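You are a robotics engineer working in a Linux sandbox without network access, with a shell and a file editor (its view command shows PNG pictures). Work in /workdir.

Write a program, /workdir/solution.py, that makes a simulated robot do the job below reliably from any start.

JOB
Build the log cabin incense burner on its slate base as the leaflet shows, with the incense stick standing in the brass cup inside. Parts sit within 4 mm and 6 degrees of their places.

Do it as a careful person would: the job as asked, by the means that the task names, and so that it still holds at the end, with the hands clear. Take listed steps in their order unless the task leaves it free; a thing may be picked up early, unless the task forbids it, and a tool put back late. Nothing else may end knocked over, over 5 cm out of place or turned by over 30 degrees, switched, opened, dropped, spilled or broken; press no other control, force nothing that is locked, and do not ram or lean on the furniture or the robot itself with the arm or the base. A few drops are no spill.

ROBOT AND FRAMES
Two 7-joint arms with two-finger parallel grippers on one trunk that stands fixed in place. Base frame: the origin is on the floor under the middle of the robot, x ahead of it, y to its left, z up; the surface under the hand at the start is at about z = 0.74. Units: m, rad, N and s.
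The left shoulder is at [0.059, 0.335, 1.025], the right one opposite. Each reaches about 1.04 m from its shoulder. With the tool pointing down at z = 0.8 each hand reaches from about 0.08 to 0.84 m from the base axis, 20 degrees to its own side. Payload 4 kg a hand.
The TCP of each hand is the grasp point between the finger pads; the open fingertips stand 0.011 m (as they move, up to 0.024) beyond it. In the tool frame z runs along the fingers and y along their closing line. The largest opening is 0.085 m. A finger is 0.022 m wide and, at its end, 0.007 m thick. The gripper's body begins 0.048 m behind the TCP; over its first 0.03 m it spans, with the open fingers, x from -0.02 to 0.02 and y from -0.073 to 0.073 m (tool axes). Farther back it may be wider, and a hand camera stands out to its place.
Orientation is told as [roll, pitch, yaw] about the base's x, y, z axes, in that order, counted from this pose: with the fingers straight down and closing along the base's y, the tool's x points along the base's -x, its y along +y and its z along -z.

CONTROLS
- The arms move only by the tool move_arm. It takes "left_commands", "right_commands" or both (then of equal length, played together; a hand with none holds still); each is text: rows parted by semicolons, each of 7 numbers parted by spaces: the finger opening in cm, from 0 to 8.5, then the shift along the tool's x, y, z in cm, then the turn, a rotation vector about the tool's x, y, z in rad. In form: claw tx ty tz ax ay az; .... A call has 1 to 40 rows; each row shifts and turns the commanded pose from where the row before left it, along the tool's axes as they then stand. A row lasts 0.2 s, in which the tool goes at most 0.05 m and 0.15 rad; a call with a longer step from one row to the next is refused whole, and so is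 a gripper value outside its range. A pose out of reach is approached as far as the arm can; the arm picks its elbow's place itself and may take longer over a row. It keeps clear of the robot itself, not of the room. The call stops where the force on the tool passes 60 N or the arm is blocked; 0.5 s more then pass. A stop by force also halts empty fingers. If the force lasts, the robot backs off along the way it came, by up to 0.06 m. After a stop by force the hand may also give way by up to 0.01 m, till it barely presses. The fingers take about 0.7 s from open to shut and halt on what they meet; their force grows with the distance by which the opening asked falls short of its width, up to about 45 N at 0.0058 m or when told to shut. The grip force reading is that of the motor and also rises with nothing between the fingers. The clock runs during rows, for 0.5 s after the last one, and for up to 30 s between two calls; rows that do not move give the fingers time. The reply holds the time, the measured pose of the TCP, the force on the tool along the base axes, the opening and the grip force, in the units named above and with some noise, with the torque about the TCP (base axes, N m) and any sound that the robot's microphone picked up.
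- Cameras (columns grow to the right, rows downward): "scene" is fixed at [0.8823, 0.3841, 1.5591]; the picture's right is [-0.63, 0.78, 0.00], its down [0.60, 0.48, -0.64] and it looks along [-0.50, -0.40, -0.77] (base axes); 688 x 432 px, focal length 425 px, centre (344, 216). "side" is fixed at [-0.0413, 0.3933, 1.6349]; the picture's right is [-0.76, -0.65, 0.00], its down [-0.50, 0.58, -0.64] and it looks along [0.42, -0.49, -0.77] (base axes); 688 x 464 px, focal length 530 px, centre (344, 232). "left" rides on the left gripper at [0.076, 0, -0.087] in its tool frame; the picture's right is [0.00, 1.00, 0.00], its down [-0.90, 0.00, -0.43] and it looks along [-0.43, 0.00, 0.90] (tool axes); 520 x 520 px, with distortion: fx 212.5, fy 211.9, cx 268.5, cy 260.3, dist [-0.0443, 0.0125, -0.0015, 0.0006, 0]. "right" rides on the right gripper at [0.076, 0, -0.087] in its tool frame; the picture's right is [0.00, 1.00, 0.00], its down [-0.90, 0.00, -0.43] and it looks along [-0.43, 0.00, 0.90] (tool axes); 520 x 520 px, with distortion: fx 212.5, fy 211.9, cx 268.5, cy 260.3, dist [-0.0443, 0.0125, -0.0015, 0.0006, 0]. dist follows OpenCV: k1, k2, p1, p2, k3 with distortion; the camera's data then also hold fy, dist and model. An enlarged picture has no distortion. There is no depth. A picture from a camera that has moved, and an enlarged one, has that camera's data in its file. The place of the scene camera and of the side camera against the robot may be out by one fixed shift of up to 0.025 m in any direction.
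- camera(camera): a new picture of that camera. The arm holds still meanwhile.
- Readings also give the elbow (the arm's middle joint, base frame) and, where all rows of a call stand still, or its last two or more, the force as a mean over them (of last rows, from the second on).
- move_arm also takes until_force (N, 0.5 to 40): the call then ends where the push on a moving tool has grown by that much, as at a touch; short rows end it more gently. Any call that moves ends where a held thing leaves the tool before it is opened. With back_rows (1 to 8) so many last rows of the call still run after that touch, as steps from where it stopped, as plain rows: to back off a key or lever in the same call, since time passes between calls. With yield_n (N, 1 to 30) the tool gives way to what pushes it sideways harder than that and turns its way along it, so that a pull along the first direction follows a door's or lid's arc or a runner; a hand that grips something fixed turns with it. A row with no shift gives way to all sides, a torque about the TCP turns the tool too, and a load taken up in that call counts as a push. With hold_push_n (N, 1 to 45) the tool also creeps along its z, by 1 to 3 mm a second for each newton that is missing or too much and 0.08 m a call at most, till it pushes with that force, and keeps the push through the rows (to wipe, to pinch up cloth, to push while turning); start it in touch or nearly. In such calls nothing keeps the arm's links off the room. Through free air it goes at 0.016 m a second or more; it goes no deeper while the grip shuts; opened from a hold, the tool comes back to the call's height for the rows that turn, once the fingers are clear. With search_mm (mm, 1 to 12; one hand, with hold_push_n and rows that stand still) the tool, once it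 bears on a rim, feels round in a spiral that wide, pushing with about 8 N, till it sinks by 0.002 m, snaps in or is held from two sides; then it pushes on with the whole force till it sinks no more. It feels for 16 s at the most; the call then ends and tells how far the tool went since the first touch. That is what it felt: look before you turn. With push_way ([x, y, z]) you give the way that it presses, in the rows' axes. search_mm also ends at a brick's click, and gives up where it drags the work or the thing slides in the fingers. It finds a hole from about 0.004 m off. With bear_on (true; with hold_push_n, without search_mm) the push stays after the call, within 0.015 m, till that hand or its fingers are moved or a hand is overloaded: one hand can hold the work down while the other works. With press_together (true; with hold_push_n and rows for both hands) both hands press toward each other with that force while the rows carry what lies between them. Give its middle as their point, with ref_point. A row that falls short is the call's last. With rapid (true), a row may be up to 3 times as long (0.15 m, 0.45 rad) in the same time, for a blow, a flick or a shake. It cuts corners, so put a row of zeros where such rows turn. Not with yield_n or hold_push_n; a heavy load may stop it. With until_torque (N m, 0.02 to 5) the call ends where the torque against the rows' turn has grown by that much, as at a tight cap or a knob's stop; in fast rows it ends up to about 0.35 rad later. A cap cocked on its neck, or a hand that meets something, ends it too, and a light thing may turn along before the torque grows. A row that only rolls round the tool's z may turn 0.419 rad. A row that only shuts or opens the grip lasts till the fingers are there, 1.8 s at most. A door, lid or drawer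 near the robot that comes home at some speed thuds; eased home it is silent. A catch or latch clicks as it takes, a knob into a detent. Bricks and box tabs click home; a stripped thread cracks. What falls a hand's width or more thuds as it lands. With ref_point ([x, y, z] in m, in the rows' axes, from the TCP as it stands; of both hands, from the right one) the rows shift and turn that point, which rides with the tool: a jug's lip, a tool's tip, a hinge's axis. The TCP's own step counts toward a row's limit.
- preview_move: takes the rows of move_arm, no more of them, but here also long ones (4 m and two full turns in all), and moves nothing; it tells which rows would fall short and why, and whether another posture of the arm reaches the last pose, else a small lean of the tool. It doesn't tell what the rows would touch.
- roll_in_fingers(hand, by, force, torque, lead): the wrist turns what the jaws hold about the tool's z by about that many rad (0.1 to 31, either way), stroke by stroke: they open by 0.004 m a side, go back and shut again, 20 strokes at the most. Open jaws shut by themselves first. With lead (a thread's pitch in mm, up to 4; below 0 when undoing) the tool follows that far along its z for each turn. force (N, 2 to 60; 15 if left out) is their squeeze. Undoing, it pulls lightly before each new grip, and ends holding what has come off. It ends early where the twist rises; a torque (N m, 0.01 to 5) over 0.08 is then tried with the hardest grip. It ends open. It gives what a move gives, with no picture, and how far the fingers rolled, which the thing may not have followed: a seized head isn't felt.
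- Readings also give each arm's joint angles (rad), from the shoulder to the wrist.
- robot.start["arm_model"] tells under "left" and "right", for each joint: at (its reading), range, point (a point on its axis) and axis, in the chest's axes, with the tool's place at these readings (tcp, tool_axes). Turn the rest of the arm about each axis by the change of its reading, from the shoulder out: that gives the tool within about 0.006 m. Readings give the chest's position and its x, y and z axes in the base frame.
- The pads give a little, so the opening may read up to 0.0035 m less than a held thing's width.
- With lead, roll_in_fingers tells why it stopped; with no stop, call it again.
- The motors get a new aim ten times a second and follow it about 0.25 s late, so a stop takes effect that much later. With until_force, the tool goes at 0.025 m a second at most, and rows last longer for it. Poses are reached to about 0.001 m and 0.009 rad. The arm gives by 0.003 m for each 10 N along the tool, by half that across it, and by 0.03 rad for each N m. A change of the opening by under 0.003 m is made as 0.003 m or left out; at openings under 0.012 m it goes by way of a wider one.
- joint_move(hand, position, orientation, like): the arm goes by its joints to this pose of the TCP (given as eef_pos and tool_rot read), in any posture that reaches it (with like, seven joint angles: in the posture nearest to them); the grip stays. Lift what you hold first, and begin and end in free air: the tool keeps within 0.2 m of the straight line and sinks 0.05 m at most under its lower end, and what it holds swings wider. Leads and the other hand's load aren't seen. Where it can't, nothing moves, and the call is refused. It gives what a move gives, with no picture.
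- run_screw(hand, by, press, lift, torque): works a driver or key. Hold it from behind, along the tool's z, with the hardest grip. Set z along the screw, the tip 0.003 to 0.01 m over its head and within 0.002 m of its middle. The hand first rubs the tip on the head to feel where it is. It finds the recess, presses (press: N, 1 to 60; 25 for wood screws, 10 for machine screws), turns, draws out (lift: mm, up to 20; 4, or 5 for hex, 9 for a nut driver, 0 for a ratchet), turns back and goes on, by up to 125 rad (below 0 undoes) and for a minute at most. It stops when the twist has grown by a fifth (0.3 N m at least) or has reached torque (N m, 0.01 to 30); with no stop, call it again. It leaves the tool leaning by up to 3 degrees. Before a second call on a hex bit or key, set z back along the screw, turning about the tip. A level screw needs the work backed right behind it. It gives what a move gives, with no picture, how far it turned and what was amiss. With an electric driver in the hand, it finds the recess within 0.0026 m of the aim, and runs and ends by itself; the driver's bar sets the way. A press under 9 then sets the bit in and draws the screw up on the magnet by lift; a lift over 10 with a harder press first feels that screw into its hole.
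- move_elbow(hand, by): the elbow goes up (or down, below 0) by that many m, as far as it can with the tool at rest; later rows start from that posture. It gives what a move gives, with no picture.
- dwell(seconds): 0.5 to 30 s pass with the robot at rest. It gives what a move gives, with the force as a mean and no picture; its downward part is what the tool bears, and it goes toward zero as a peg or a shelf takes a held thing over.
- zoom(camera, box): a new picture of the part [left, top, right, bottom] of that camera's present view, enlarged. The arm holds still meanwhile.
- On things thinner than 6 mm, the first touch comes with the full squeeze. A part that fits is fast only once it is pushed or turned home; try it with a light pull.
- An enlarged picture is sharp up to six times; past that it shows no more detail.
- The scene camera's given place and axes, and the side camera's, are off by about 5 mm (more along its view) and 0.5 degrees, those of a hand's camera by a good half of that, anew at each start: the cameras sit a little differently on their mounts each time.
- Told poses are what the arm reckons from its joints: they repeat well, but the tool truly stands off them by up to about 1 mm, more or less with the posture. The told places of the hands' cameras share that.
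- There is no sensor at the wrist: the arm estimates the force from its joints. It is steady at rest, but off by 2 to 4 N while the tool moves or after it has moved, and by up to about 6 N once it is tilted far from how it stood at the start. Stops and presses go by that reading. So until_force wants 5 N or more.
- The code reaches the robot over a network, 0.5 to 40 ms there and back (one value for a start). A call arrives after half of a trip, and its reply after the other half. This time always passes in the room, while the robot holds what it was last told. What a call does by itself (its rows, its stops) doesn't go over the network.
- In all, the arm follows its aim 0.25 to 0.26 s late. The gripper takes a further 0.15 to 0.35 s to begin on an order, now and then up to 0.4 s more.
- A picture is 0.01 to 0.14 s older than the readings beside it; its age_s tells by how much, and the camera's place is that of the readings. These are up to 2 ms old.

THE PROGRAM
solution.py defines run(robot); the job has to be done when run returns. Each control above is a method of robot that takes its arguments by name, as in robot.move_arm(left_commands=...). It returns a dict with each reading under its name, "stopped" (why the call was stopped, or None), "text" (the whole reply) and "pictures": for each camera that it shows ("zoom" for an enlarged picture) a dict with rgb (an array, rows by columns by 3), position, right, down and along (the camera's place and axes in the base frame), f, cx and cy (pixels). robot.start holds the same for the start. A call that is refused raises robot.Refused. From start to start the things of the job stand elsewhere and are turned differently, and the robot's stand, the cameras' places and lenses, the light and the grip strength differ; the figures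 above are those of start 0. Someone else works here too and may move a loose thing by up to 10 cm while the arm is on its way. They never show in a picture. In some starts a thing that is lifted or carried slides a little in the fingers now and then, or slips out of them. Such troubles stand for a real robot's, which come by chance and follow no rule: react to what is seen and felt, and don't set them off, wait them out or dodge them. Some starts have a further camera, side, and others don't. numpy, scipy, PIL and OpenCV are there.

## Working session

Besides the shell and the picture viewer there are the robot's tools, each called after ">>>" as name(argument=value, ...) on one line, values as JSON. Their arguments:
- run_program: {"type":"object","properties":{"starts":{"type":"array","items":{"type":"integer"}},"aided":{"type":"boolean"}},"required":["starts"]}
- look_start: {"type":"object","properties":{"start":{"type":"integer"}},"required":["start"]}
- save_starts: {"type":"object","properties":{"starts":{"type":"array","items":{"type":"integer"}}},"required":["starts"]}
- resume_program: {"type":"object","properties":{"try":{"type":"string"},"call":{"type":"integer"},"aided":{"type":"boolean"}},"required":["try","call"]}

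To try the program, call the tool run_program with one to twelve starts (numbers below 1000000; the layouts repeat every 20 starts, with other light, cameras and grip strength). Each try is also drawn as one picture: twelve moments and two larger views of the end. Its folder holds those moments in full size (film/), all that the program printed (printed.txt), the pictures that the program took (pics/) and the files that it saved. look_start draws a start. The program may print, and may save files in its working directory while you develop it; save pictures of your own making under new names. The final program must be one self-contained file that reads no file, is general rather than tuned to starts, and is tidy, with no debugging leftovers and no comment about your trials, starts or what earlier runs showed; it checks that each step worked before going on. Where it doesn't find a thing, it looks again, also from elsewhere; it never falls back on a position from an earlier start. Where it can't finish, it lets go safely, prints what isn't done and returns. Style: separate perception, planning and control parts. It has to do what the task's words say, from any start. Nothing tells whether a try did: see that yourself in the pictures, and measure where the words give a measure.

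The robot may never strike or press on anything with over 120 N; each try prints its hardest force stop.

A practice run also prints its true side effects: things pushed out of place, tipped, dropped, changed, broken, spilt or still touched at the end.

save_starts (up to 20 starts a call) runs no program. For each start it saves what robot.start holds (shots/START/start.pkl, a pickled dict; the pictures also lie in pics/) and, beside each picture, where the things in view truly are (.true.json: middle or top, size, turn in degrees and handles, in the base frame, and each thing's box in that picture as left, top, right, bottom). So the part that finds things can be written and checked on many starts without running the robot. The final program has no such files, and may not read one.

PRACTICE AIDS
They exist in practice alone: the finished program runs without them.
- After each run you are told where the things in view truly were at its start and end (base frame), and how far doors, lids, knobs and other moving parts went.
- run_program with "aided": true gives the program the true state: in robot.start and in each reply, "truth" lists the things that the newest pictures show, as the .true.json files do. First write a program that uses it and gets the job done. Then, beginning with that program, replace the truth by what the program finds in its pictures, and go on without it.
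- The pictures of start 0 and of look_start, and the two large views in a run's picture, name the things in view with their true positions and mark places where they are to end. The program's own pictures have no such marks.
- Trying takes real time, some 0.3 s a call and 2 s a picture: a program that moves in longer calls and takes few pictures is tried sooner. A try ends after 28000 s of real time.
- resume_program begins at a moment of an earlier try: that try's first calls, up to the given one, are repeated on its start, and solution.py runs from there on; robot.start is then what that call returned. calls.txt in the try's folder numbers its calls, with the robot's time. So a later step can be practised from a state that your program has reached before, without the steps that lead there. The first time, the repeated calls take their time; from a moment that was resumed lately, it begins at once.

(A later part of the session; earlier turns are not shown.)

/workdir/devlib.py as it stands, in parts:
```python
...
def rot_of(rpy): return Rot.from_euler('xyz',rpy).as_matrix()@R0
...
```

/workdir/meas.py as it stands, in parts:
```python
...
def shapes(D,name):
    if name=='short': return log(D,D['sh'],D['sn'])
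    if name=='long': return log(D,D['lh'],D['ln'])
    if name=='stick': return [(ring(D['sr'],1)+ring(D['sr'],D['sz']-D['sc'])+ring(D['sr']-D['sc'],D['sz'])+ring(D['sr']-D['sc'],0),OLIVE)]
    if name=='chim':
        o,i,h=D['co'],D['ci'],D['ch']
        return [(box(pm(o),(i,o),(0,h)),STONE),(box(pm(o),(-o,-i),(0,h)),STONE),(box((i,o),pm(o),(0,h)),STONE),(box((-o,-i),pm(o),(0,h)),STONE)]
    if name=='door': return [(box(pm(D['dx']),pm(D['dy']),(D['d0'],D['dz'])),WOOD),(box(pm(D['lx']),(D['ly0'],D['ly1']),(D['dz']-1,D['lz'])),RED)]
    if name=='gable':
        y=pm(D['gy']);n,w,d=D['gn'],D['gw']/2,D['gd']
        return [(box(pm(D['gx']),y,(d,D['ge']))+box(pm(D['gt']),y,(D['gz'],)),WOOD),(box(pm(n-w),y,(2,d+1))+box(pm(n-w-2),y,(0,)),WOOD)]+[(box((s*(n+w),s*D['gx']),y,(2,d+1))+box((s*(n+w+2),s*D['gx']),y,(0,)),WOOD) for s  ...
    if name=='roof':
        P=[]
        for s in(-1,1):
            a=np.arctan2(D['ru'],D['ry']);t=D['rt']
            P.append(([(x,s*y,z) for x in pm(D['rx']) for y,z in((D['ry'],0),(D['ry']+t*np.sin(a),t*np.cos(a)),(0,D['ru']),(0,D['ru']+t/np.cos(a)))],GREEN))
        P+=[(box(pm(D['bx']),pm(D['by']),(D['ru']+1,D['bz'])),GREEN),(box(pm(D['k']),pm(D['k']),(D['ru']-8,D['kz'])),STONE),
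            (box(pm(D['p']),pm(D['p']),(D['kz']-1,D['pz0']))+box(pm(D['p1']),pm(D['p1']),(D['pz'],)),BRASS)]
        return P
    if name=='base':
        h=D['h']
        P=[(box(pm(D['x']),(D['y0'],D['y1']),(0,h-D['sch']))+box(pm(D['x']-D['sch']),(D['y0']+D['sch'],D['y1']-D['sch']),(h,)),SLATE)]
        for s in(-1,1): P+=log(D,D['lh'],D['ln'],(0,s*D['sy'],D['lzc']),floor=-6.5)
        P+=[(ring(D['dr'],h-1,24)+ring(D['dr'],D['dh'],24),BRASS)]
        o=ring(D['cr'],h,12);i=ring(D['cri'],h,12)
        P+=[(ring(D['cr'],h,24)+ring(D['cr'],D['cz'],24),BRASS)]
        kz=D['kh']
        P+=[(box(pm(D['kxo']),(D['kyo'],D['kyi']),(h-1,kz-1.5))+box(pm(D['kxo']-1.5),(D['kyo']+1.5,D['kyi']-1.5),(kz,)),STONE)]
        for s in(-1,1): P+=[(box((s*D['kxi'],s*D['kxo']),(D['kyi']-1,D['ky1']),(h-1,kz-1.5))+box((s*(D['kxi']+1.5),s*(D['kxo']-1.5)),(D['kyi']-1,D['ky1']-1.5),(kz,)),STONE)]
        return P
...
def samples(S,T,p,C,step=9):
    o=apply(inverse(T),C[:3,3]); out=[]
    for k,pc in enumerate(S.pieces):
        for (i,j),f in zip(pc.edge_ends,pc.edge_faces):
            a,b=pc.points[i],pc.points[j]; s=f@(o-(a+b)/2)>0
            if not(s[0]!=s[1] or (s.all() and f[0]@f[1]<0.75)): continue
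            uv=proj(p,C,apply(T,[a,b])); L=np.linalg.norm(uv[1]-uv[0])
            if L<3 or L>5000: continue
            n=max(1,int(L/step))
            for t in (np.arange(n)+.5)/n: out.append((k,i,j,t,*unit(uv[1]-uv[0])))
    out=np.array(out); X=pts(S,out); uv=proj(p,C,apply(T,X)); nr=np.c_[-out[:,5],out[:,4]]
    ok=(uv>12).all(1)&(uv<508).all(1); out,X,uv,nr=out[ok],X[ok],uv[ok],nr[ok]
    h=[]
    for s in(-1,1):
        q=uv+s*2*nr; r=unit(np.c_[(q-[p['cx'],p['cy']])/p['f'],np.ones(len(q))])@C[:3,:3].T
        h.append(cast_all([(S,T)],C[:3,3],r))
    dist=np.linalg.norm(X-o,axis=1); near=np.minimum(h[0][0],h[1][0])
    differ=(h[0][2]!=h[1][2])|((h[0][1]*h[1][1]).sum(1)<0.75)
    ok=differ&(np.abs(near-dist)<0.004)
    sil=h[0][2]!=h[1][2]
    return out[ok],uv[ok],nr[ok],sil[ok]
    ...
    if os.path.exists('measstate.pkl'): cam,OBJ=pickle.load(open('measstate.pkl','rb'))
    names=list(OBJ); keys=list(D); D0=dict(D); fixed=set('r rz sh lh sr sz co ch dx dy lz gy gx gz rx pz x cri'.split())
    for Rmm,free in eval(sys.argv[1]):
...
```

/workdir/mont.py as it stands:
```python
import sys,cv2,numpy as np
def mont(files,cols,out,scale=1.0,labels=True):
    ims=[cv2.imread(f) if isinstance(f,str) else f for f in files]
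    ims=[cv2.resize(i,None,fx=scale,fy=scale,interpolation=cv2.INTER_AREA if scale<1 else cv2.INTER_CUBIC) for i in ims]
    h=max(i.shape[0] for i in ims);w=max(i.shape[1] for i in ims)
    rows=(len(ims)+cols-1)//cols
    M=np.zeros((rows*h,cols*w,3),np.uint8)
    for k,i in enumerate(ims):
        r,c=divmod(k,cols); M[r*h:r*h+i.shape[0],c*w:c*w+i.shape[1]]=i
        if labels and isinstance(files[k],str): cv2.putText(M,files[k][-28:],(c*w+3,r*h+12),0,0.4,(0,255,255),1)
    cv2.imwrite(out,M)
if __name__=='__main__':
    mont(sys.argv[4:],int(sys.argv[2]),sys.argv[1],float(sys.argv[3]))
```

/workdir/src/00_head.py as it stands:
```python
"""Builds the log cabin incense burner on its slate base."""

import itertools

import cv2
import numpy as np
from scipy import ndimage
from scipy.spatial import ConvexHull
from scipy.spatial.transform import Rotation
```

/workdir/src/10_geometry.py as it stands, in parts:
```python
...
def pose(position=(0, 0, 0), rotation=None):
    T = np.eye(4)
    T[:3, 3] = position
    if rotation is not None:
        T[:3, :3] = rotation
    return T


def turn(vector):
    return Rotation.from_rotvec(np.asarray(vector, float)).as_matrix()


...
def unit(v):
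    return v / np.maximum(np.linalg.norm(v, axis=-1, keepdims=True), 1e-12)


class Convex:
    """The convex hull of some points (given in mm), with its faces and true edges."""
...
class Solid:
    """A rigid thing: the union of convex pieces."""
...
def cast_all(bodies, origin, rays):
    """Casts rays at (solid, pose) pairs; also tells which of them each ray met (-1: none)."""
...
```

View /workdir/m1.png

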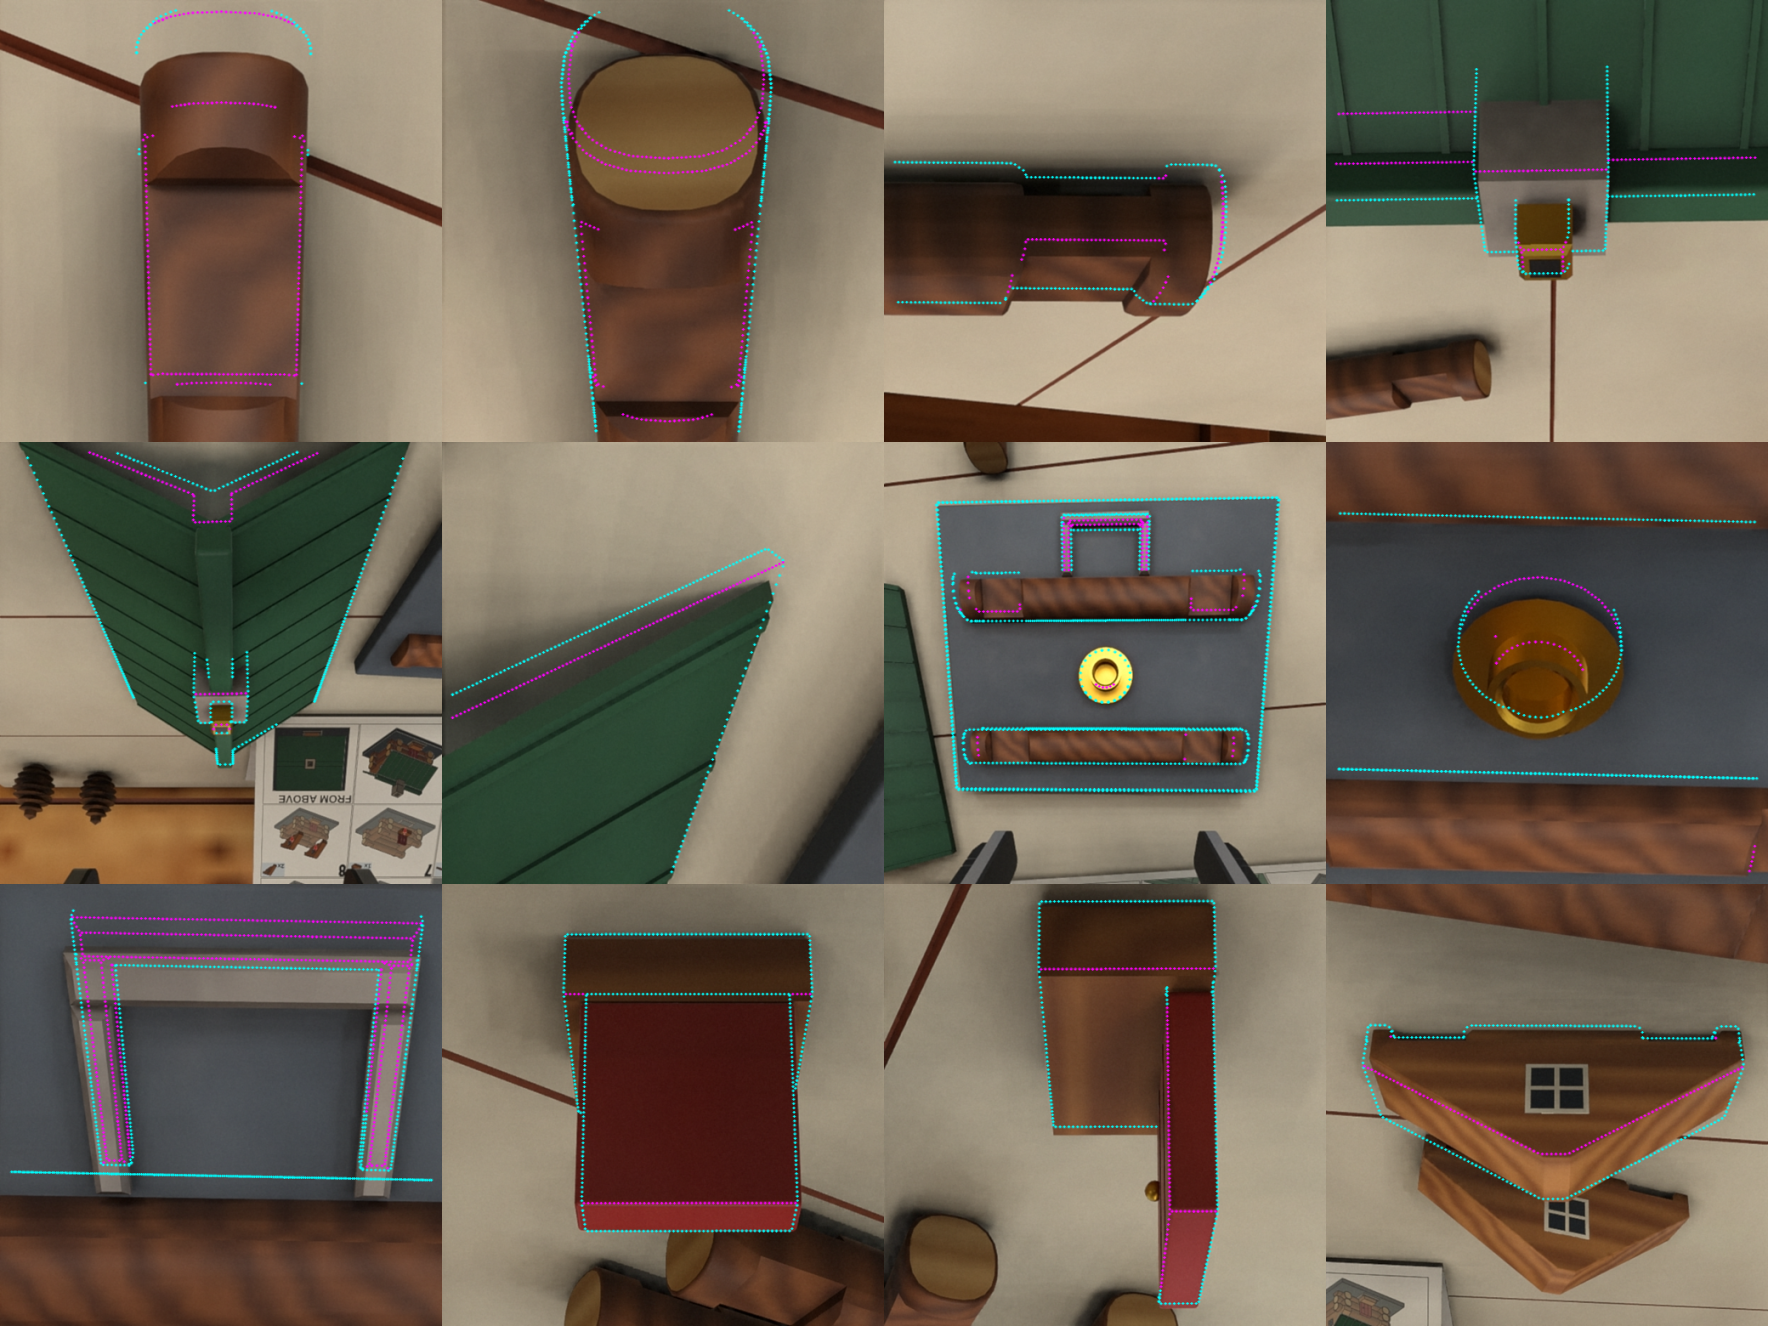

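```bash
cd /workdir; sed -i 's/ok=differ&(np.abs(near-dist)<0.004)/far=np.maximum(h[0][0],h[1][0]); ok=differ\&(far>dist-0.002)\&(np.abs(near-dist)<0.010)/' meas.py; rm -f measstate.pkl dims.pkl; time python3 meas.py "[(12,0)]*4+[(8,0)]*4+[(5,0)]*4+[(4,1)]*3+[(2.5,1)]*4+[(1.5,1)]*4+[(1,1)]*4" "[2,5,13,18,21,24,25,31,32,50,51,62]" | tail -5
```

```text
1 {'short': 0.15, 'roof': 0.22, 'base': 0.16, 'stick': 0.04, 'chim': 0.09, 'door': 0.15, 'gable': 0.16, 'gable2': 0.21, 'long': 0.14}
1 {'short': 0.15, 'roof': 0.22, 'base': 0.17, 'stick': 0.04, 'chim': 0.09, 'door': 0.15, 'gable': 0.16, 'gable2': 0.21, 'long': 0.14}
{'left': array([-2.29, -0.65, -2.74,  3.94, -3.98, -0.76]), 'right': array([ 0.29, -1.44, -6.49,  2.77, -1.25,  4.05])}
{'short': [0.4683, -0.5141, 0.753], 'roof': [0.5718, -0.2859, 0.74], 'base': [0.5437, -0.0553, 0.74], 'stick': [0.3215, -0.0004, 0.74], 'chim': [0.2498, 0.0518, 0.74], 'door': [0.3595, 0.1098, 0.74], 'gable': [0.6143, 0.2426, 0.74], 'gable2': [0.5359, 0.2342, 0.74], 'long': [0.2726, 0.3127, 0.753]}
{'r': 13.0, 'rz': 13.0, 'exp': 2.46, 'nw': 27.36, 'nch': 2.48, 'nz': 7.29, 'ech': 0.66, 'sh': 77.0, 'sn': 49.86, 'lh': 97.0, 'ln': 69.95, 'sr': 7.0, 'sz': 30.0, 'sc': 0.04, 'co': 16.0, 'ci': 7.64, 'ch': 34.0, 'dx': 22.0, 'dy': 15.0, 'd0': 0.45, 'dz': 15.32, 'lx': 18.84, 'ly0': 6.82, 'ly1': 14.83, 'lz': 56.0, 'gy': 13.0, 'gn': 50.16, 'gw': 27.61, 'gd': 6.55, 'gx': 74.0, 'ge': 14.95, 'gt': 5.52, 'gz': 63.0, 'ru': 56.13, 'ry': 81.7, 'rt': 7.35, 'rx': 105.0, 'bx': 108.57, 'by': 6.35, 'bz': 64.93, 'k': 16.06, 'kz': 77.87, 'p': 5.78, 'pz0': 84.23, 'p1': 5.54, 'pz': 92.0, 'h': 14.48, 'x': 115.0, 'y0': -112.11, 'y1': 84.37, 'sch': 0.07, 'sy': 49.95, 'lzc': 15.99, 'dr': 19.07, 'dh': 19.21, 'cr': 10.81, 'cri': 8.0, 'cz': 26.53, 'kh': 15.04, 'kxo': 29.8, 'kxi':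 23.49, 'kyo': -103.0, 'kyi': -97.79, 'ky1': -64.59}
real	0m40.886s
user	1m18.842s
sys	0m1.495s
```

View /workdir/m1.png

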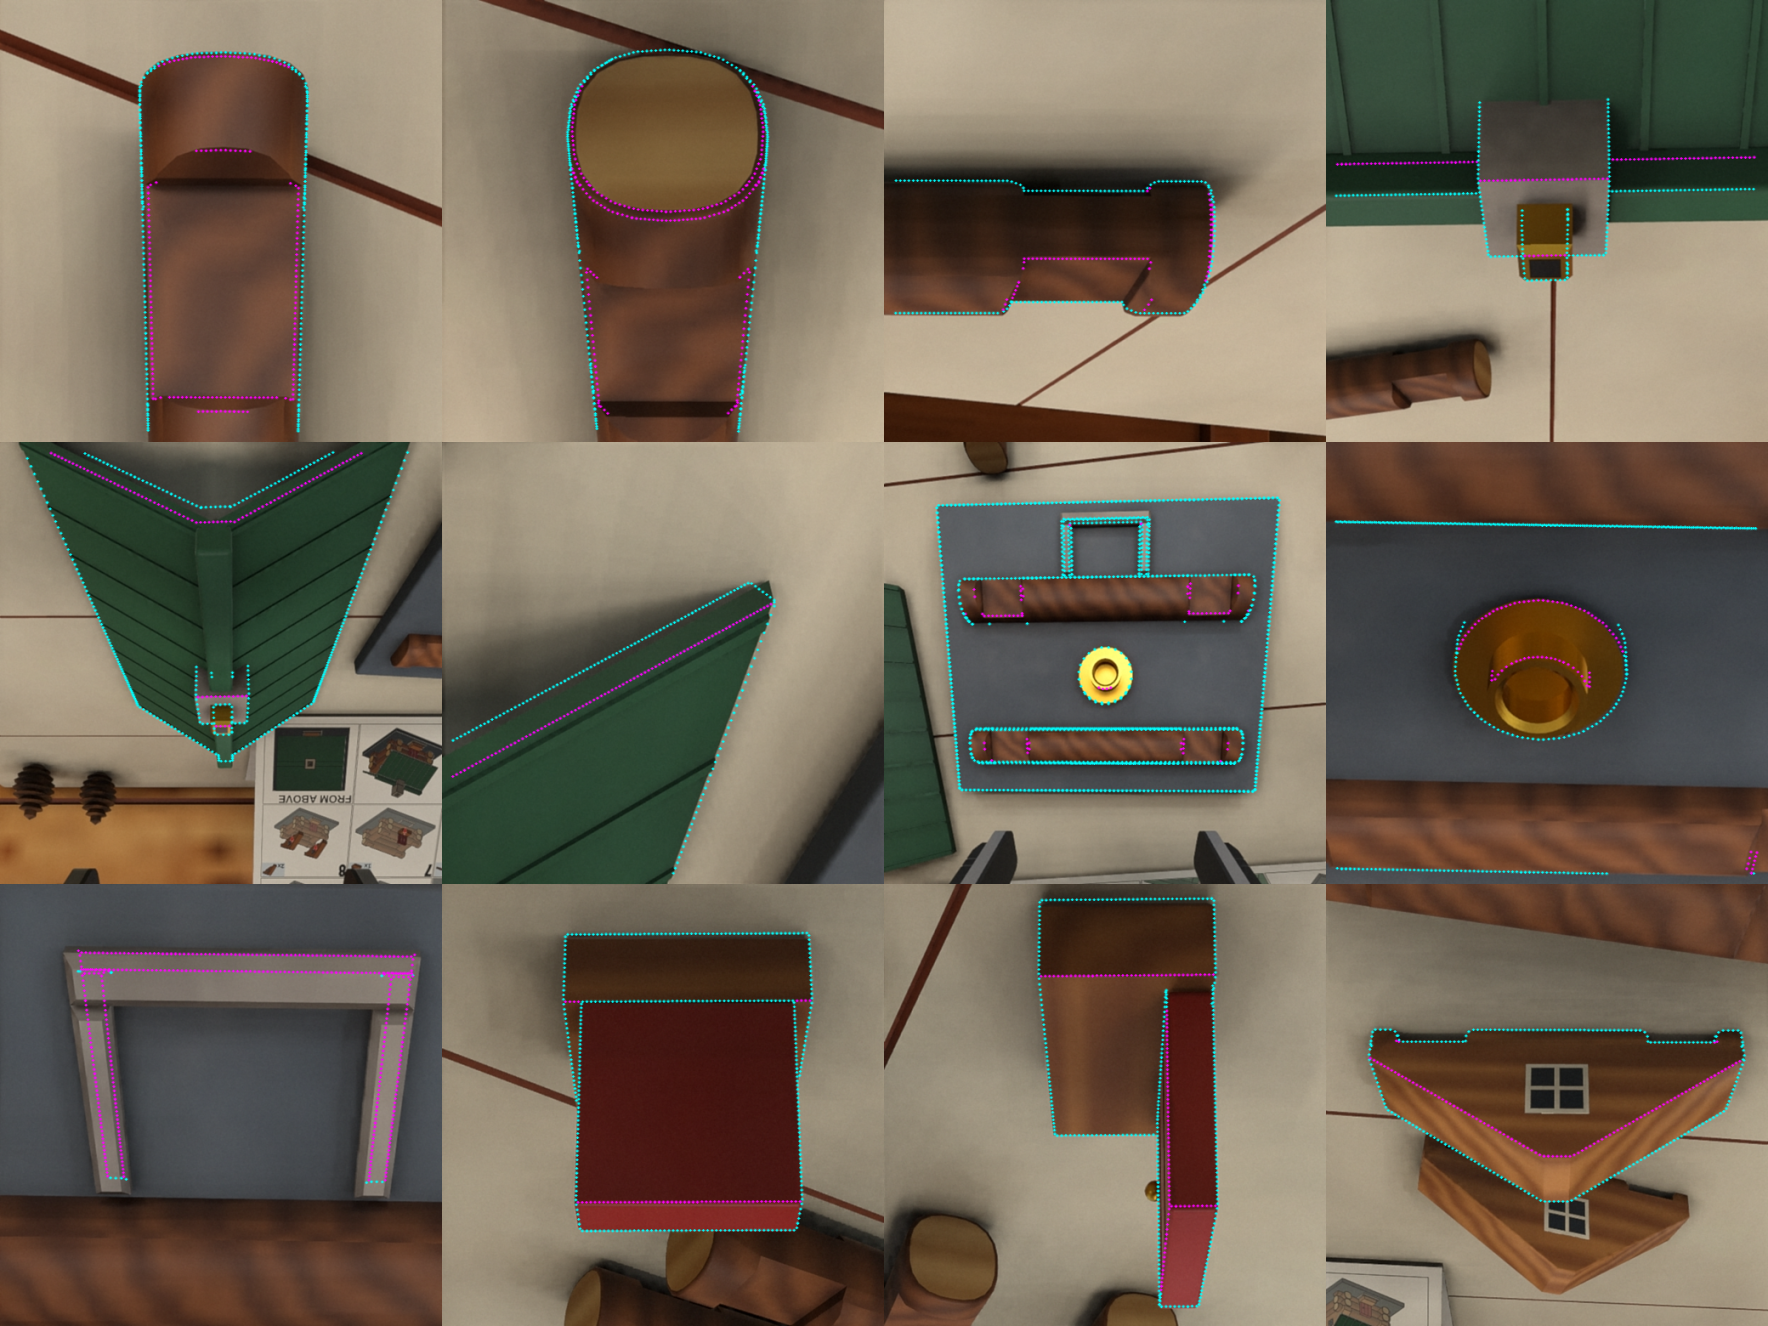

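```bash
cd /workdir; python3 - <<'E'
import pickle
D=pickle.load(open('dims.pkl','rb'))
D.update(bz=73,bx=105,by=7,p=6.7,pz0=89.5,p1=5,ru=56,rt=6,ry=83,h=15,sch=1,kh=21,kyo=-103,kyi=-97,kxo=29.5,kxi=23.5,dr=19.5,dh=17,cr=11,cz=27,ech=1,sc=0.7)
pickle.dump(D,open('dims.pkl','wb'))
E
sed -i "s/fixed=set('r rz/fixed=set('bx sc r rz/" meas.py; python3 meas.py "[(1.5,1)]*4+[(1,1)]*6" "[17,18,22,23,30,31,32,41,42,36,37,40]" | tail -4
```

```text
1 {'short': 0.14, 'roof': 0.17, 'base': 0.17, 'stick': 0.04, 'chim': 0.08, 'door': 0.16, 'gable': 0.15, 'gable2': 0.2, 'long': 0.14}
{'left': array([-2.06, -0.64, -2.84,  3.74, -5.08, -1.12]), 'right': array([ 0.19, -1.33, -7.01,  2.31, -0.1 ,  2.5 ])}
{'short': [0.4683, -0.5141, 0.753], 'roof': [0.5719, -0.2859, 0.74], 'base': [0.5437, -0.0552, 0.74], 'stick': [0.3215, -0.0004, 0.74], 'chim': [0.2498, 0.0519, 0.74], 'door': [0.3595, 0.1098, 0.74], 'gable': [0.6143, 0.2426, 0.74], 'gable2': [0.5359, 0.2341, 0.74], 'long': [0.2726, 0.3127, 0.753]}
{'r': 13.0, 'rz': 13.0, 'exp': 2.45, 'nw': 27.21, 'nch': 2.63, 'nz': 7.29, 'ech': 0.42, 'sh': 77.0, 'sn': 49.98, 'lh': 97.0, 'ln': 69.98, 'sr': 7.0, 'sz': 30.0, 'sc': 0.7, 'co': 16.0, 'ci': 7.64, 'ch': 34.0, 'dx': 22.0, 'dy': 15.0, 'd0': 0.45, 'dz': 15.33, 'lx': 18.84, 'ly0': 6.81, 'ly1': 14.84, 'lz': 56.0, 'gy': 13.0, 'gn': 50.15, 'gw': 27.57, 'gd': 6.58, 'gx': 74.0, 'ge': 14.96, 'gt': 5.59, 'gz': 63.0, 'ru': 56.57, 'ry': 81.84, 'rt': 7.37, 'rx': 105.0, 'bx': 105.0, 'by': 7.34, 'bz': 73.84, 'k': 16.11, 'kz': 77.83, 'p': 7.0, 'pz0': 89.81, 'p1': 5.55, 'pz': 92.0, 'h': 15.21, 'x': 115.0, 'y0': -111.92, 'y1': 84.43, 'sch': 0.22, 'sy': 50.06, 'lzc': 16.11, 'dr': 19.12, 'dh': 19.31, 'cr': 10.84, 'cri': 8.0, 'cz': 26.57, 'kh': 20.81, 'kxo': 29.85, 'kxi': 23.25, 'kyo': -102.91, 'kyi': -96.7, 'ky1':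 -64.68}
```

View /workdir/m1.png

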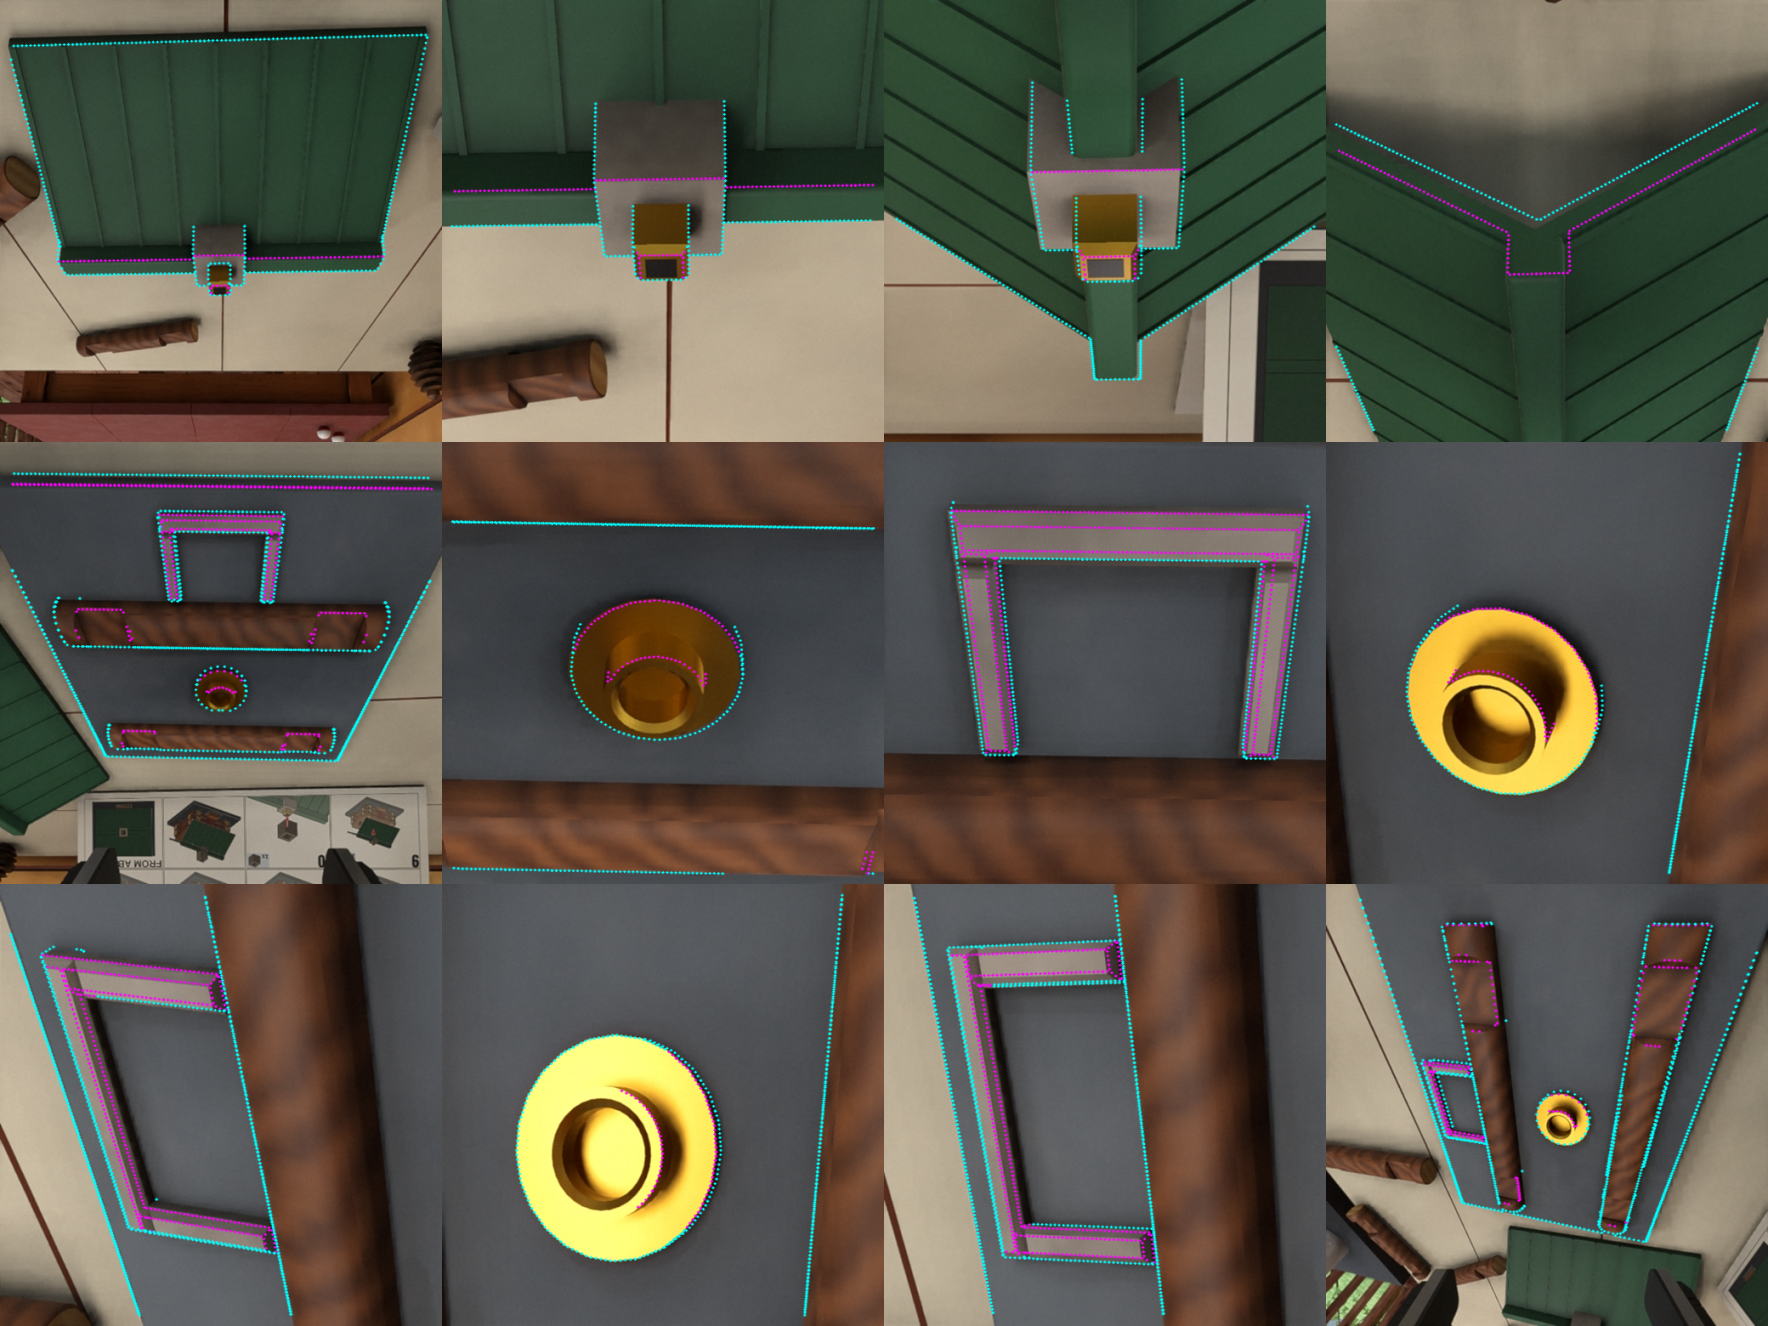

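```bash
cd /workdir; python3 - <<'E'
import pickle
s=open('meas.py').read()
s=s.replace("((D['ry'],0),(D['ry']+t*np.sin(a),t*np.cos(a)),(0,D['ru']),(0,D['ru']+t/np.cos(a)))","((D['ry'],0),(D['ry2'],D['re']),(0,D['ru']),(0,D['rtop']))").replace("rx=105,","rx=105,ry2=86,re=7,rtop=66,")
open('meas.py','w').write(s)
D=pickle.load(open('dims.pkl','rb'));D.update(ry=85.5,ru=59,h=16,sch=1.2);pickle.dump(D,open('dims.pkl','wb'))
E
python3 meas.py "[(1.5,1)]*3+[(1,1)]*5" "[17,24]" | tail -1 | tr ',' '\n' | grep -E "'(r[a-z0-9]*|h|sch|y0|y1|lzc|nz|kz|bz)'" | tr '\n' ' '
python3 - <<'E'
import pickle,numpy as np
from devlib import rot_of
for i in range(20):
    s=pickle.load(open(f'/workdir/shots/{i}/start.pkl','rb'))
    o=[]
    for h in('left','right'):
        p=s['pictures'][h];R=rot_of(s[h+'_tool_rot'])
        o+=[np.round(R.T@(p['position']-s[h+'_eef_pos']),3).tolist(),np.round(R.T@p['along'],2).tolist(),p['f'],p['rgb'].shape[:2],p.get('model'),p['dist'][0] if 'dist' in p else None]
    print(i,*o[:6],o[8],s['chest position'],'side' in s['pictures'],s['left_tool_rot'])
E
```

```text
{'r': 13.0  'rz': 13.0  'nz': 7.29  'ru': 58.52  'ry': 85.97  'rt': 7.37  'rx': 105.0  'ry2': 86.1  're': 6.05  'rtop': 66.16  'bz': 73.78  'kz': 77.86  'h': 15.49  'y0': -111.83  'y1': 84.44  'sch': 0.25  'lzc': 16.16 0 [0.075, 0.001, -0.088] [-0.43, 0.0, 0.9] 212.5 (520, 520) radial -0.0443 212.5 [0.0001, 0.0001, 1.0248] True [0.0, 0.0, -0.002]
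1 [0.077, -0.001, -0.087] [-0.43, 0.0, 0.9] 212.5 (520, 520) radial -0.0443 212.5 [0.0001, 0.0001, 1.0249] True [0.0, 0.0, -0.002]
2 [0.076, -0.001, -0.087] [-0.43, 0.0, 0.9] 212.5 (520, 520) radial -0.0443 212.5 [-0.0, 0.0001, 1.0247] True [0.0, 0.0, -0.002]
3 [0.078, 0.0, -0.088] [-0.43, 0.0, 0.9] 212.5 (520, 520) radial -0.0443 212.5 [-0.0001, -0.0001, 1.0246] True [0.0, 0.0, -0.002]
4 [0.076, -0.001, -0.087] [-0.43, 0.0, 0.9] 212.5 (520, 520) radial -0.0443 212.5 [0.0001, 0.0002, 1.0247] True [-0.003, -0.002, -0.001]
5 [0.076, -0.001, -0.087] [-0.43, -0.0, 0.9] 212.5 (520, 520) radial -0.0443 212.5 [-0.0002, -0.0, 1.0247] True [0.0, 0.0, 0.0]
6 [0.077, -0.001, -0.087] [-0.43, 0.0, 0.9] 212.5 (520, 520) radial -0.0443 212.5 [0.0001, -0.0003, 1.0249] True [0.0, -0.002, 0.0]
7 [0.077, 0.0, -0.087] [-0.43, 0.0, 0.9] 212.5 (520, 520) radial -0.0443 212.5 [-0.0001, -0.0001, 1.0247] True [-0.002, 0.0, 0.0]
8 [0.076, 0.001, -0.087] [-0.43, 0.0, 0.9] 212.5 (520, 520) radial -0.0443 212.5 [0.0001, -0.0001, 1.0247] True [0.0, 0.0, 0.0]
9 [0.076, -0.001, -0.087] [-0.43, -0.0, 0.9] 212.5 (520, 520) radial -0.0443 212.5 [0.0001, 0.0001, 1.0248] True [0.0, 0.0, 0.0]
10 [0.077, -0.001, -0.087] [-0.43, 0.0, 0.9] 212.5 (520, 520) radial -0.0443 212.5 [-0.0, 0.0001, 1.0247] True [0.0, 0.0, -0.002]
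11 [0.076, 0.001, -0.087] [-0.43, 0.0, 0.9] 212.5 (520, 520) radial -0.0443 212.5 [0.0001, -0.0001, 1.0248] True [-0.002, 0.0, 0.0]
12 [0.076, -0.001, -0.087] [-0.43, -0.0, 0.9] 212.5 (520, 520) radial -0.0443 212.5 [-0.0, -0.0001, 1.0249] True [0.0, 0.0, 0.0]
13 [0.076, -0.001, -0.087] [-0.43, 0.0, 0.9] 212.5 (520, 520) radial -0.0443 212.5 [0.0, -0.0, 1.0248] True [0.0, -0.002, 0.0]
14 [0.075, 0.0, -0.087] [-0.43, 0.0, 0.9] 212.5 (520, 520) radial -0.0443 212.5 [0.0002, 0.0, 1.0248] True [-0.002, 0.002, 0.0]
15 [0.076, -0.0, -0.087] [-0.43, -0.0, 0.9] 212.5 (520, 520) radial -0.0443 212.5 [-0.0002, 0.0, 1.0249] True [0.0, 0.0, 0.0]
16 [0.075, -0.001, -0.086] [-0.43, -0.0, 0.9] 212.5 (520, 520) radial -0.0443 212.5 [-0.0002, -0.0, 1.0247] True [0.0, -0.002, -0.002]
17 [0.076, 0.001, -0.087] [-0.43, -0.0, 0.9] 212.5 (520, 520) radial -0.0443 212.5 [-0.0, -0.0001, 1.0248] True [0.0, 0.0, 0.0]
18 [0.075, 0.001, -0.087] [-0.43, 0.0, 0.9] 212.5 (520, 520) radial -0.0443 212.5 [-0.0002, -0.0001, 1.0247] True [-0.002, -0.002, -0.003]
19 [0.077, -0.001, -0.087] [-0.43, 0.0, 0.9] 212.5 (520, 520) radial -0.0443 212.5 [-0.0, 0.0001, 1.0247] True [-0.002, -0.001, 0.0]
```

```bash
cd /workdir
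cat > src/05_materials.py <<'E'
TABLE, WOOD, SLATE, GREEN, RED, OLIVE, STONE, BRASS, BLACK, PAPER = range(10)


E
cat > src/20_kit.py <<'E'


# ---------------------------------------------------------------------------
# The kit and the hand: shapes in mm
# ---------------------------------------------------------------------------

SLATE_TOP = 16.0
COURSE = 13.0
SHORT_WALL, LONG_WALL = 70.0, 50.0


def box(xs, ys, zs):
    return list(itertools.product(xs, ys, zs))


def both(half):
    return -half, half


def ring(radius, z, sides=20):
    return [(radius * np.cos(a), radius * np.sin(a), z) for a in np.arange(sides) * 2 * np.pi / sides]


def log_pieces(half_length, notch_at, middle=(0, 0, 0), floor=-13.0):
    """A log with a rounded square section and a chamfered notch above and below at each end."""
    def section(x, half_height=13.0, scale=1.0):
        a = np.arange(24) * np.pi / 12
        z = np.clip(13 * np.sign(np.sin(a)) * np.abs(np.sin(a)) ** 0.81, max(floor, -half_height), half_height)
        y = 13 * np.sign(np.round(np.cos(a), 6)) * np.maximum(1 - np.abs(z / 13) ** 2.47, 0) ** 0.405
        return np.c_[np.full(24, x), y * scale, z * scale] + middle

    inner, outer = notch_at - 13.6, notch_at + 13.6
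    hulls = [[section(x, 6.9) for x in both(half_length - 1)],
             [section(x, 9.5) for x in both(inner)] + [section(x) for x in both(inner - 2.6)]]
    for s in (-1, 1):
        hulls.append([section(s * outer, 9.5), section(s * (outer + 2.6)),
                      section(s * (half_length - 0.8)), section(s * half_length, scale=0.94)])
    return [Convex(np.vstack(h), WOOD) for h in hulls]


def base_pieces():
    pieces = [Convex(box(both(115), (-112, 84.6), (0, 14.8)) + box(both(114.3), (-111.3, 83.9), (SLATE_TOP,)), SLATE),
              Convex(ring(15, 15) + ring(19.1, 19.2), BRASS),
              Convex(ring(10.8, 15) + ring(10.8, 26.8), BRASS),
              Convex(box(both(29.9), (-102.9, -96.7), (15, 19.4)) + box(both(28.4), (-101.4, -98.2), (20.9,)), STONE)]
    for s in (-1, 1):
        pieces += log_pieces(97, SHORT_WALL, (0, s * LONG_WALL, SLATE_TOP), floor=-1.0)
        pieces.append(Convex(box((s * 23.2, s * 29.9), (-98, -64.7), (15, 19.4))
                             + box((s * 24.7, s * 28.4), (-98, -66.2), (20.9,)), STONE))
    return pieces


def gable_pieces():
    y = both(13)
    pieces = [Convex(box(both(74), y, (6.5, 15)) + box(both(5.5), y, (63,)), WOOD),
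              Convex(box(both(36.3), y, (2, 8)) + box(both(34.3), y, (0,)), WOOD)]
    for s in (-1, 1):
        pieces.append(Convex(box((s * 63.8, s * 74), y, (2, 8)) + box((s * 65.8, s * 74), y, (0,)), WOOD))
    return pieces


def roof_pieces():
    pieces = [Convex(box(both(105), both(7.3), (60, 73.8)), GREEN),
              Convex(box(both(16), both(16), (58.6, 78)) + box(both(16), both(16), (59,)), STONE),
              Convex(box(both(7), both(7), (77, 89.8)) + box(both(5.5), both(5.5), (92,)), BRASS)]
    for s in (-1, 1):
        pieces.append(Convex(box(both(105), (s * 86,), (0, 6.1)) + box(both(105), (0,), (59, 66.2)), GREEN))
        pieces.append(Convex(box(both(16), (s * 16,), (52, 60)) + box(both(16), (s * 4,), (60,)), STONE))
    return pieces


def chimney_pieces():
    walls = [box(both(16), (s * 7.6, s * 16), (0, 34)) for s in (-1, 1)]
    walls += [box((s * 7.6, s * 16), both(16), (0, 34)) for s in (-1, 1)]
    return [Convex(w, STONE) for w in walls]


def doorway_pieces():
    return [Convex(box(both(22), both(15), (0.3, 15.4)), WOOD), Convex(box(both(18.9), (6.8, 14.9), (14, 56)), RED)]


def stick_pieces():
    return [Convex(ring(6.3, 0) + ring(7, 0.8) + ring(7, 29.2) + ring(6.3, 30), OLIVE)]


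def fingertip(gap):
    """How far the fingertips stand beyond the TCP at this opening: they swing on a link."""
    return 0.024 - 0.05715 + np.sqrt(0.05715 ** 2 - max(gap / 2 - 0.005, 0) ** 2) * 1.0


@functools.lru_cache(maxsize=None)
def hand_solid(gap_mm, with_camera=True):
    """The gripper and the wrist in the tool frame."""
    h, t = gap_mm / 2, fingertip(gap_mm * MM) / MM
    hulls = [box(both(21), both(32), (-47,)) + box(both(21), both(40), (-62,)) + ring(40, -80, 8) + ring(42, -140, 8),
             ring(48, -140, 8) + ring(48, -350, 8)]
    for s in (-1, 1):
        def across(*ys):
            return [s * y for y in ys]
        hulls += [box(both(11), across(h, h + 7), (t,)) + box(both(11), across(h, h + 9), (t - 25, t - 38)),
                  box(both(13), across(h + 2, h + 14), (t - 36,)) + box(both(14), across(h + 1, h + 14), (t - 50,))
                  + box(both(14), across(h + 32), (t - 44, t - 58)),
                  box(both(19), across(h + 1, h + 14), (t - 48,)) + box(both(19), across(6, 20), (-82,)),
                  box(both(14), across(h + 22, h + 34), (t - 52,)) + box(both(14), across(36, h / 2 + 52), (-70,))]
    if with_camera:
        hulls += [box((58, 104), both(20), (-122, -72)) + box((35,), both(20), (-135, -110)),
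                  box((40, 90), both(48), (-185, -148))]
    return Solid([Convex(points, BLACK) for points in hulls])
E
sed -i 's/^import itertools/import functools\nimport itertools/' src/00_head.py
cat > dev.py <<'E'
import glob,pickle,sys,json,time
exec(''.join(open(f).read() for f in sorted(glob.glob('/workdir/src/*.py'))))
from mont import mont
def bgr(rgb): return cv2.cvtColor(np.ascontiguousarray(rgb).astype(np.uint8),cv2.COLOR_RGB2BGR)
E
cat > t1.py <<'E'
from dev import *
d1=pickle.load(open('close1.pkl','rb'))
from devlib import rot_of
ims=[]
cr=np.array([0.19,-1.33,-7.01,2.31,-0.1,2.5])/1000
for e in d1[19:27]:
    p=e[1];C=pose(p['position'],np.c_[p['right'],p['down'],p['along']])
    if e[0]=='own': C=C@pose(cr[:3],turn(cr[3:]))
    T=pose(e[2],rot_of(e[3]));H,W=p['rgb'].shape[:2]
    u,v=np.meshgrid(np.arange(W)+.5,np.arange(H)+.5);r=unit(np.c_[(u.ravel()-p['cx'])/p['f'],(v.ravel()-p['cy'])/p['f'],np.ones(H*W)])@C[:3,:3].T
    S=hand_solid(round(e[4]*1000),e[0]!='own')
    d=np.concatenate([cast_all([(S,T)],C[:3,3],r[i:i+20000])[0] for i in range(0,len(r),20000)]).reshape(H,W)
    m=np.isfinite(d).astype(np.uint8);im=bgr(255*(p['rgb']/255.)**0.6)
    im[(cv2.dilate(m,None)-m)>0]=(255,255,0); ims.append(im[:,84:604] if W>520 else im)
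mont(ims,4,'m1.png',0.8)
E
python3 t1.py
```

```text
(no output)
```

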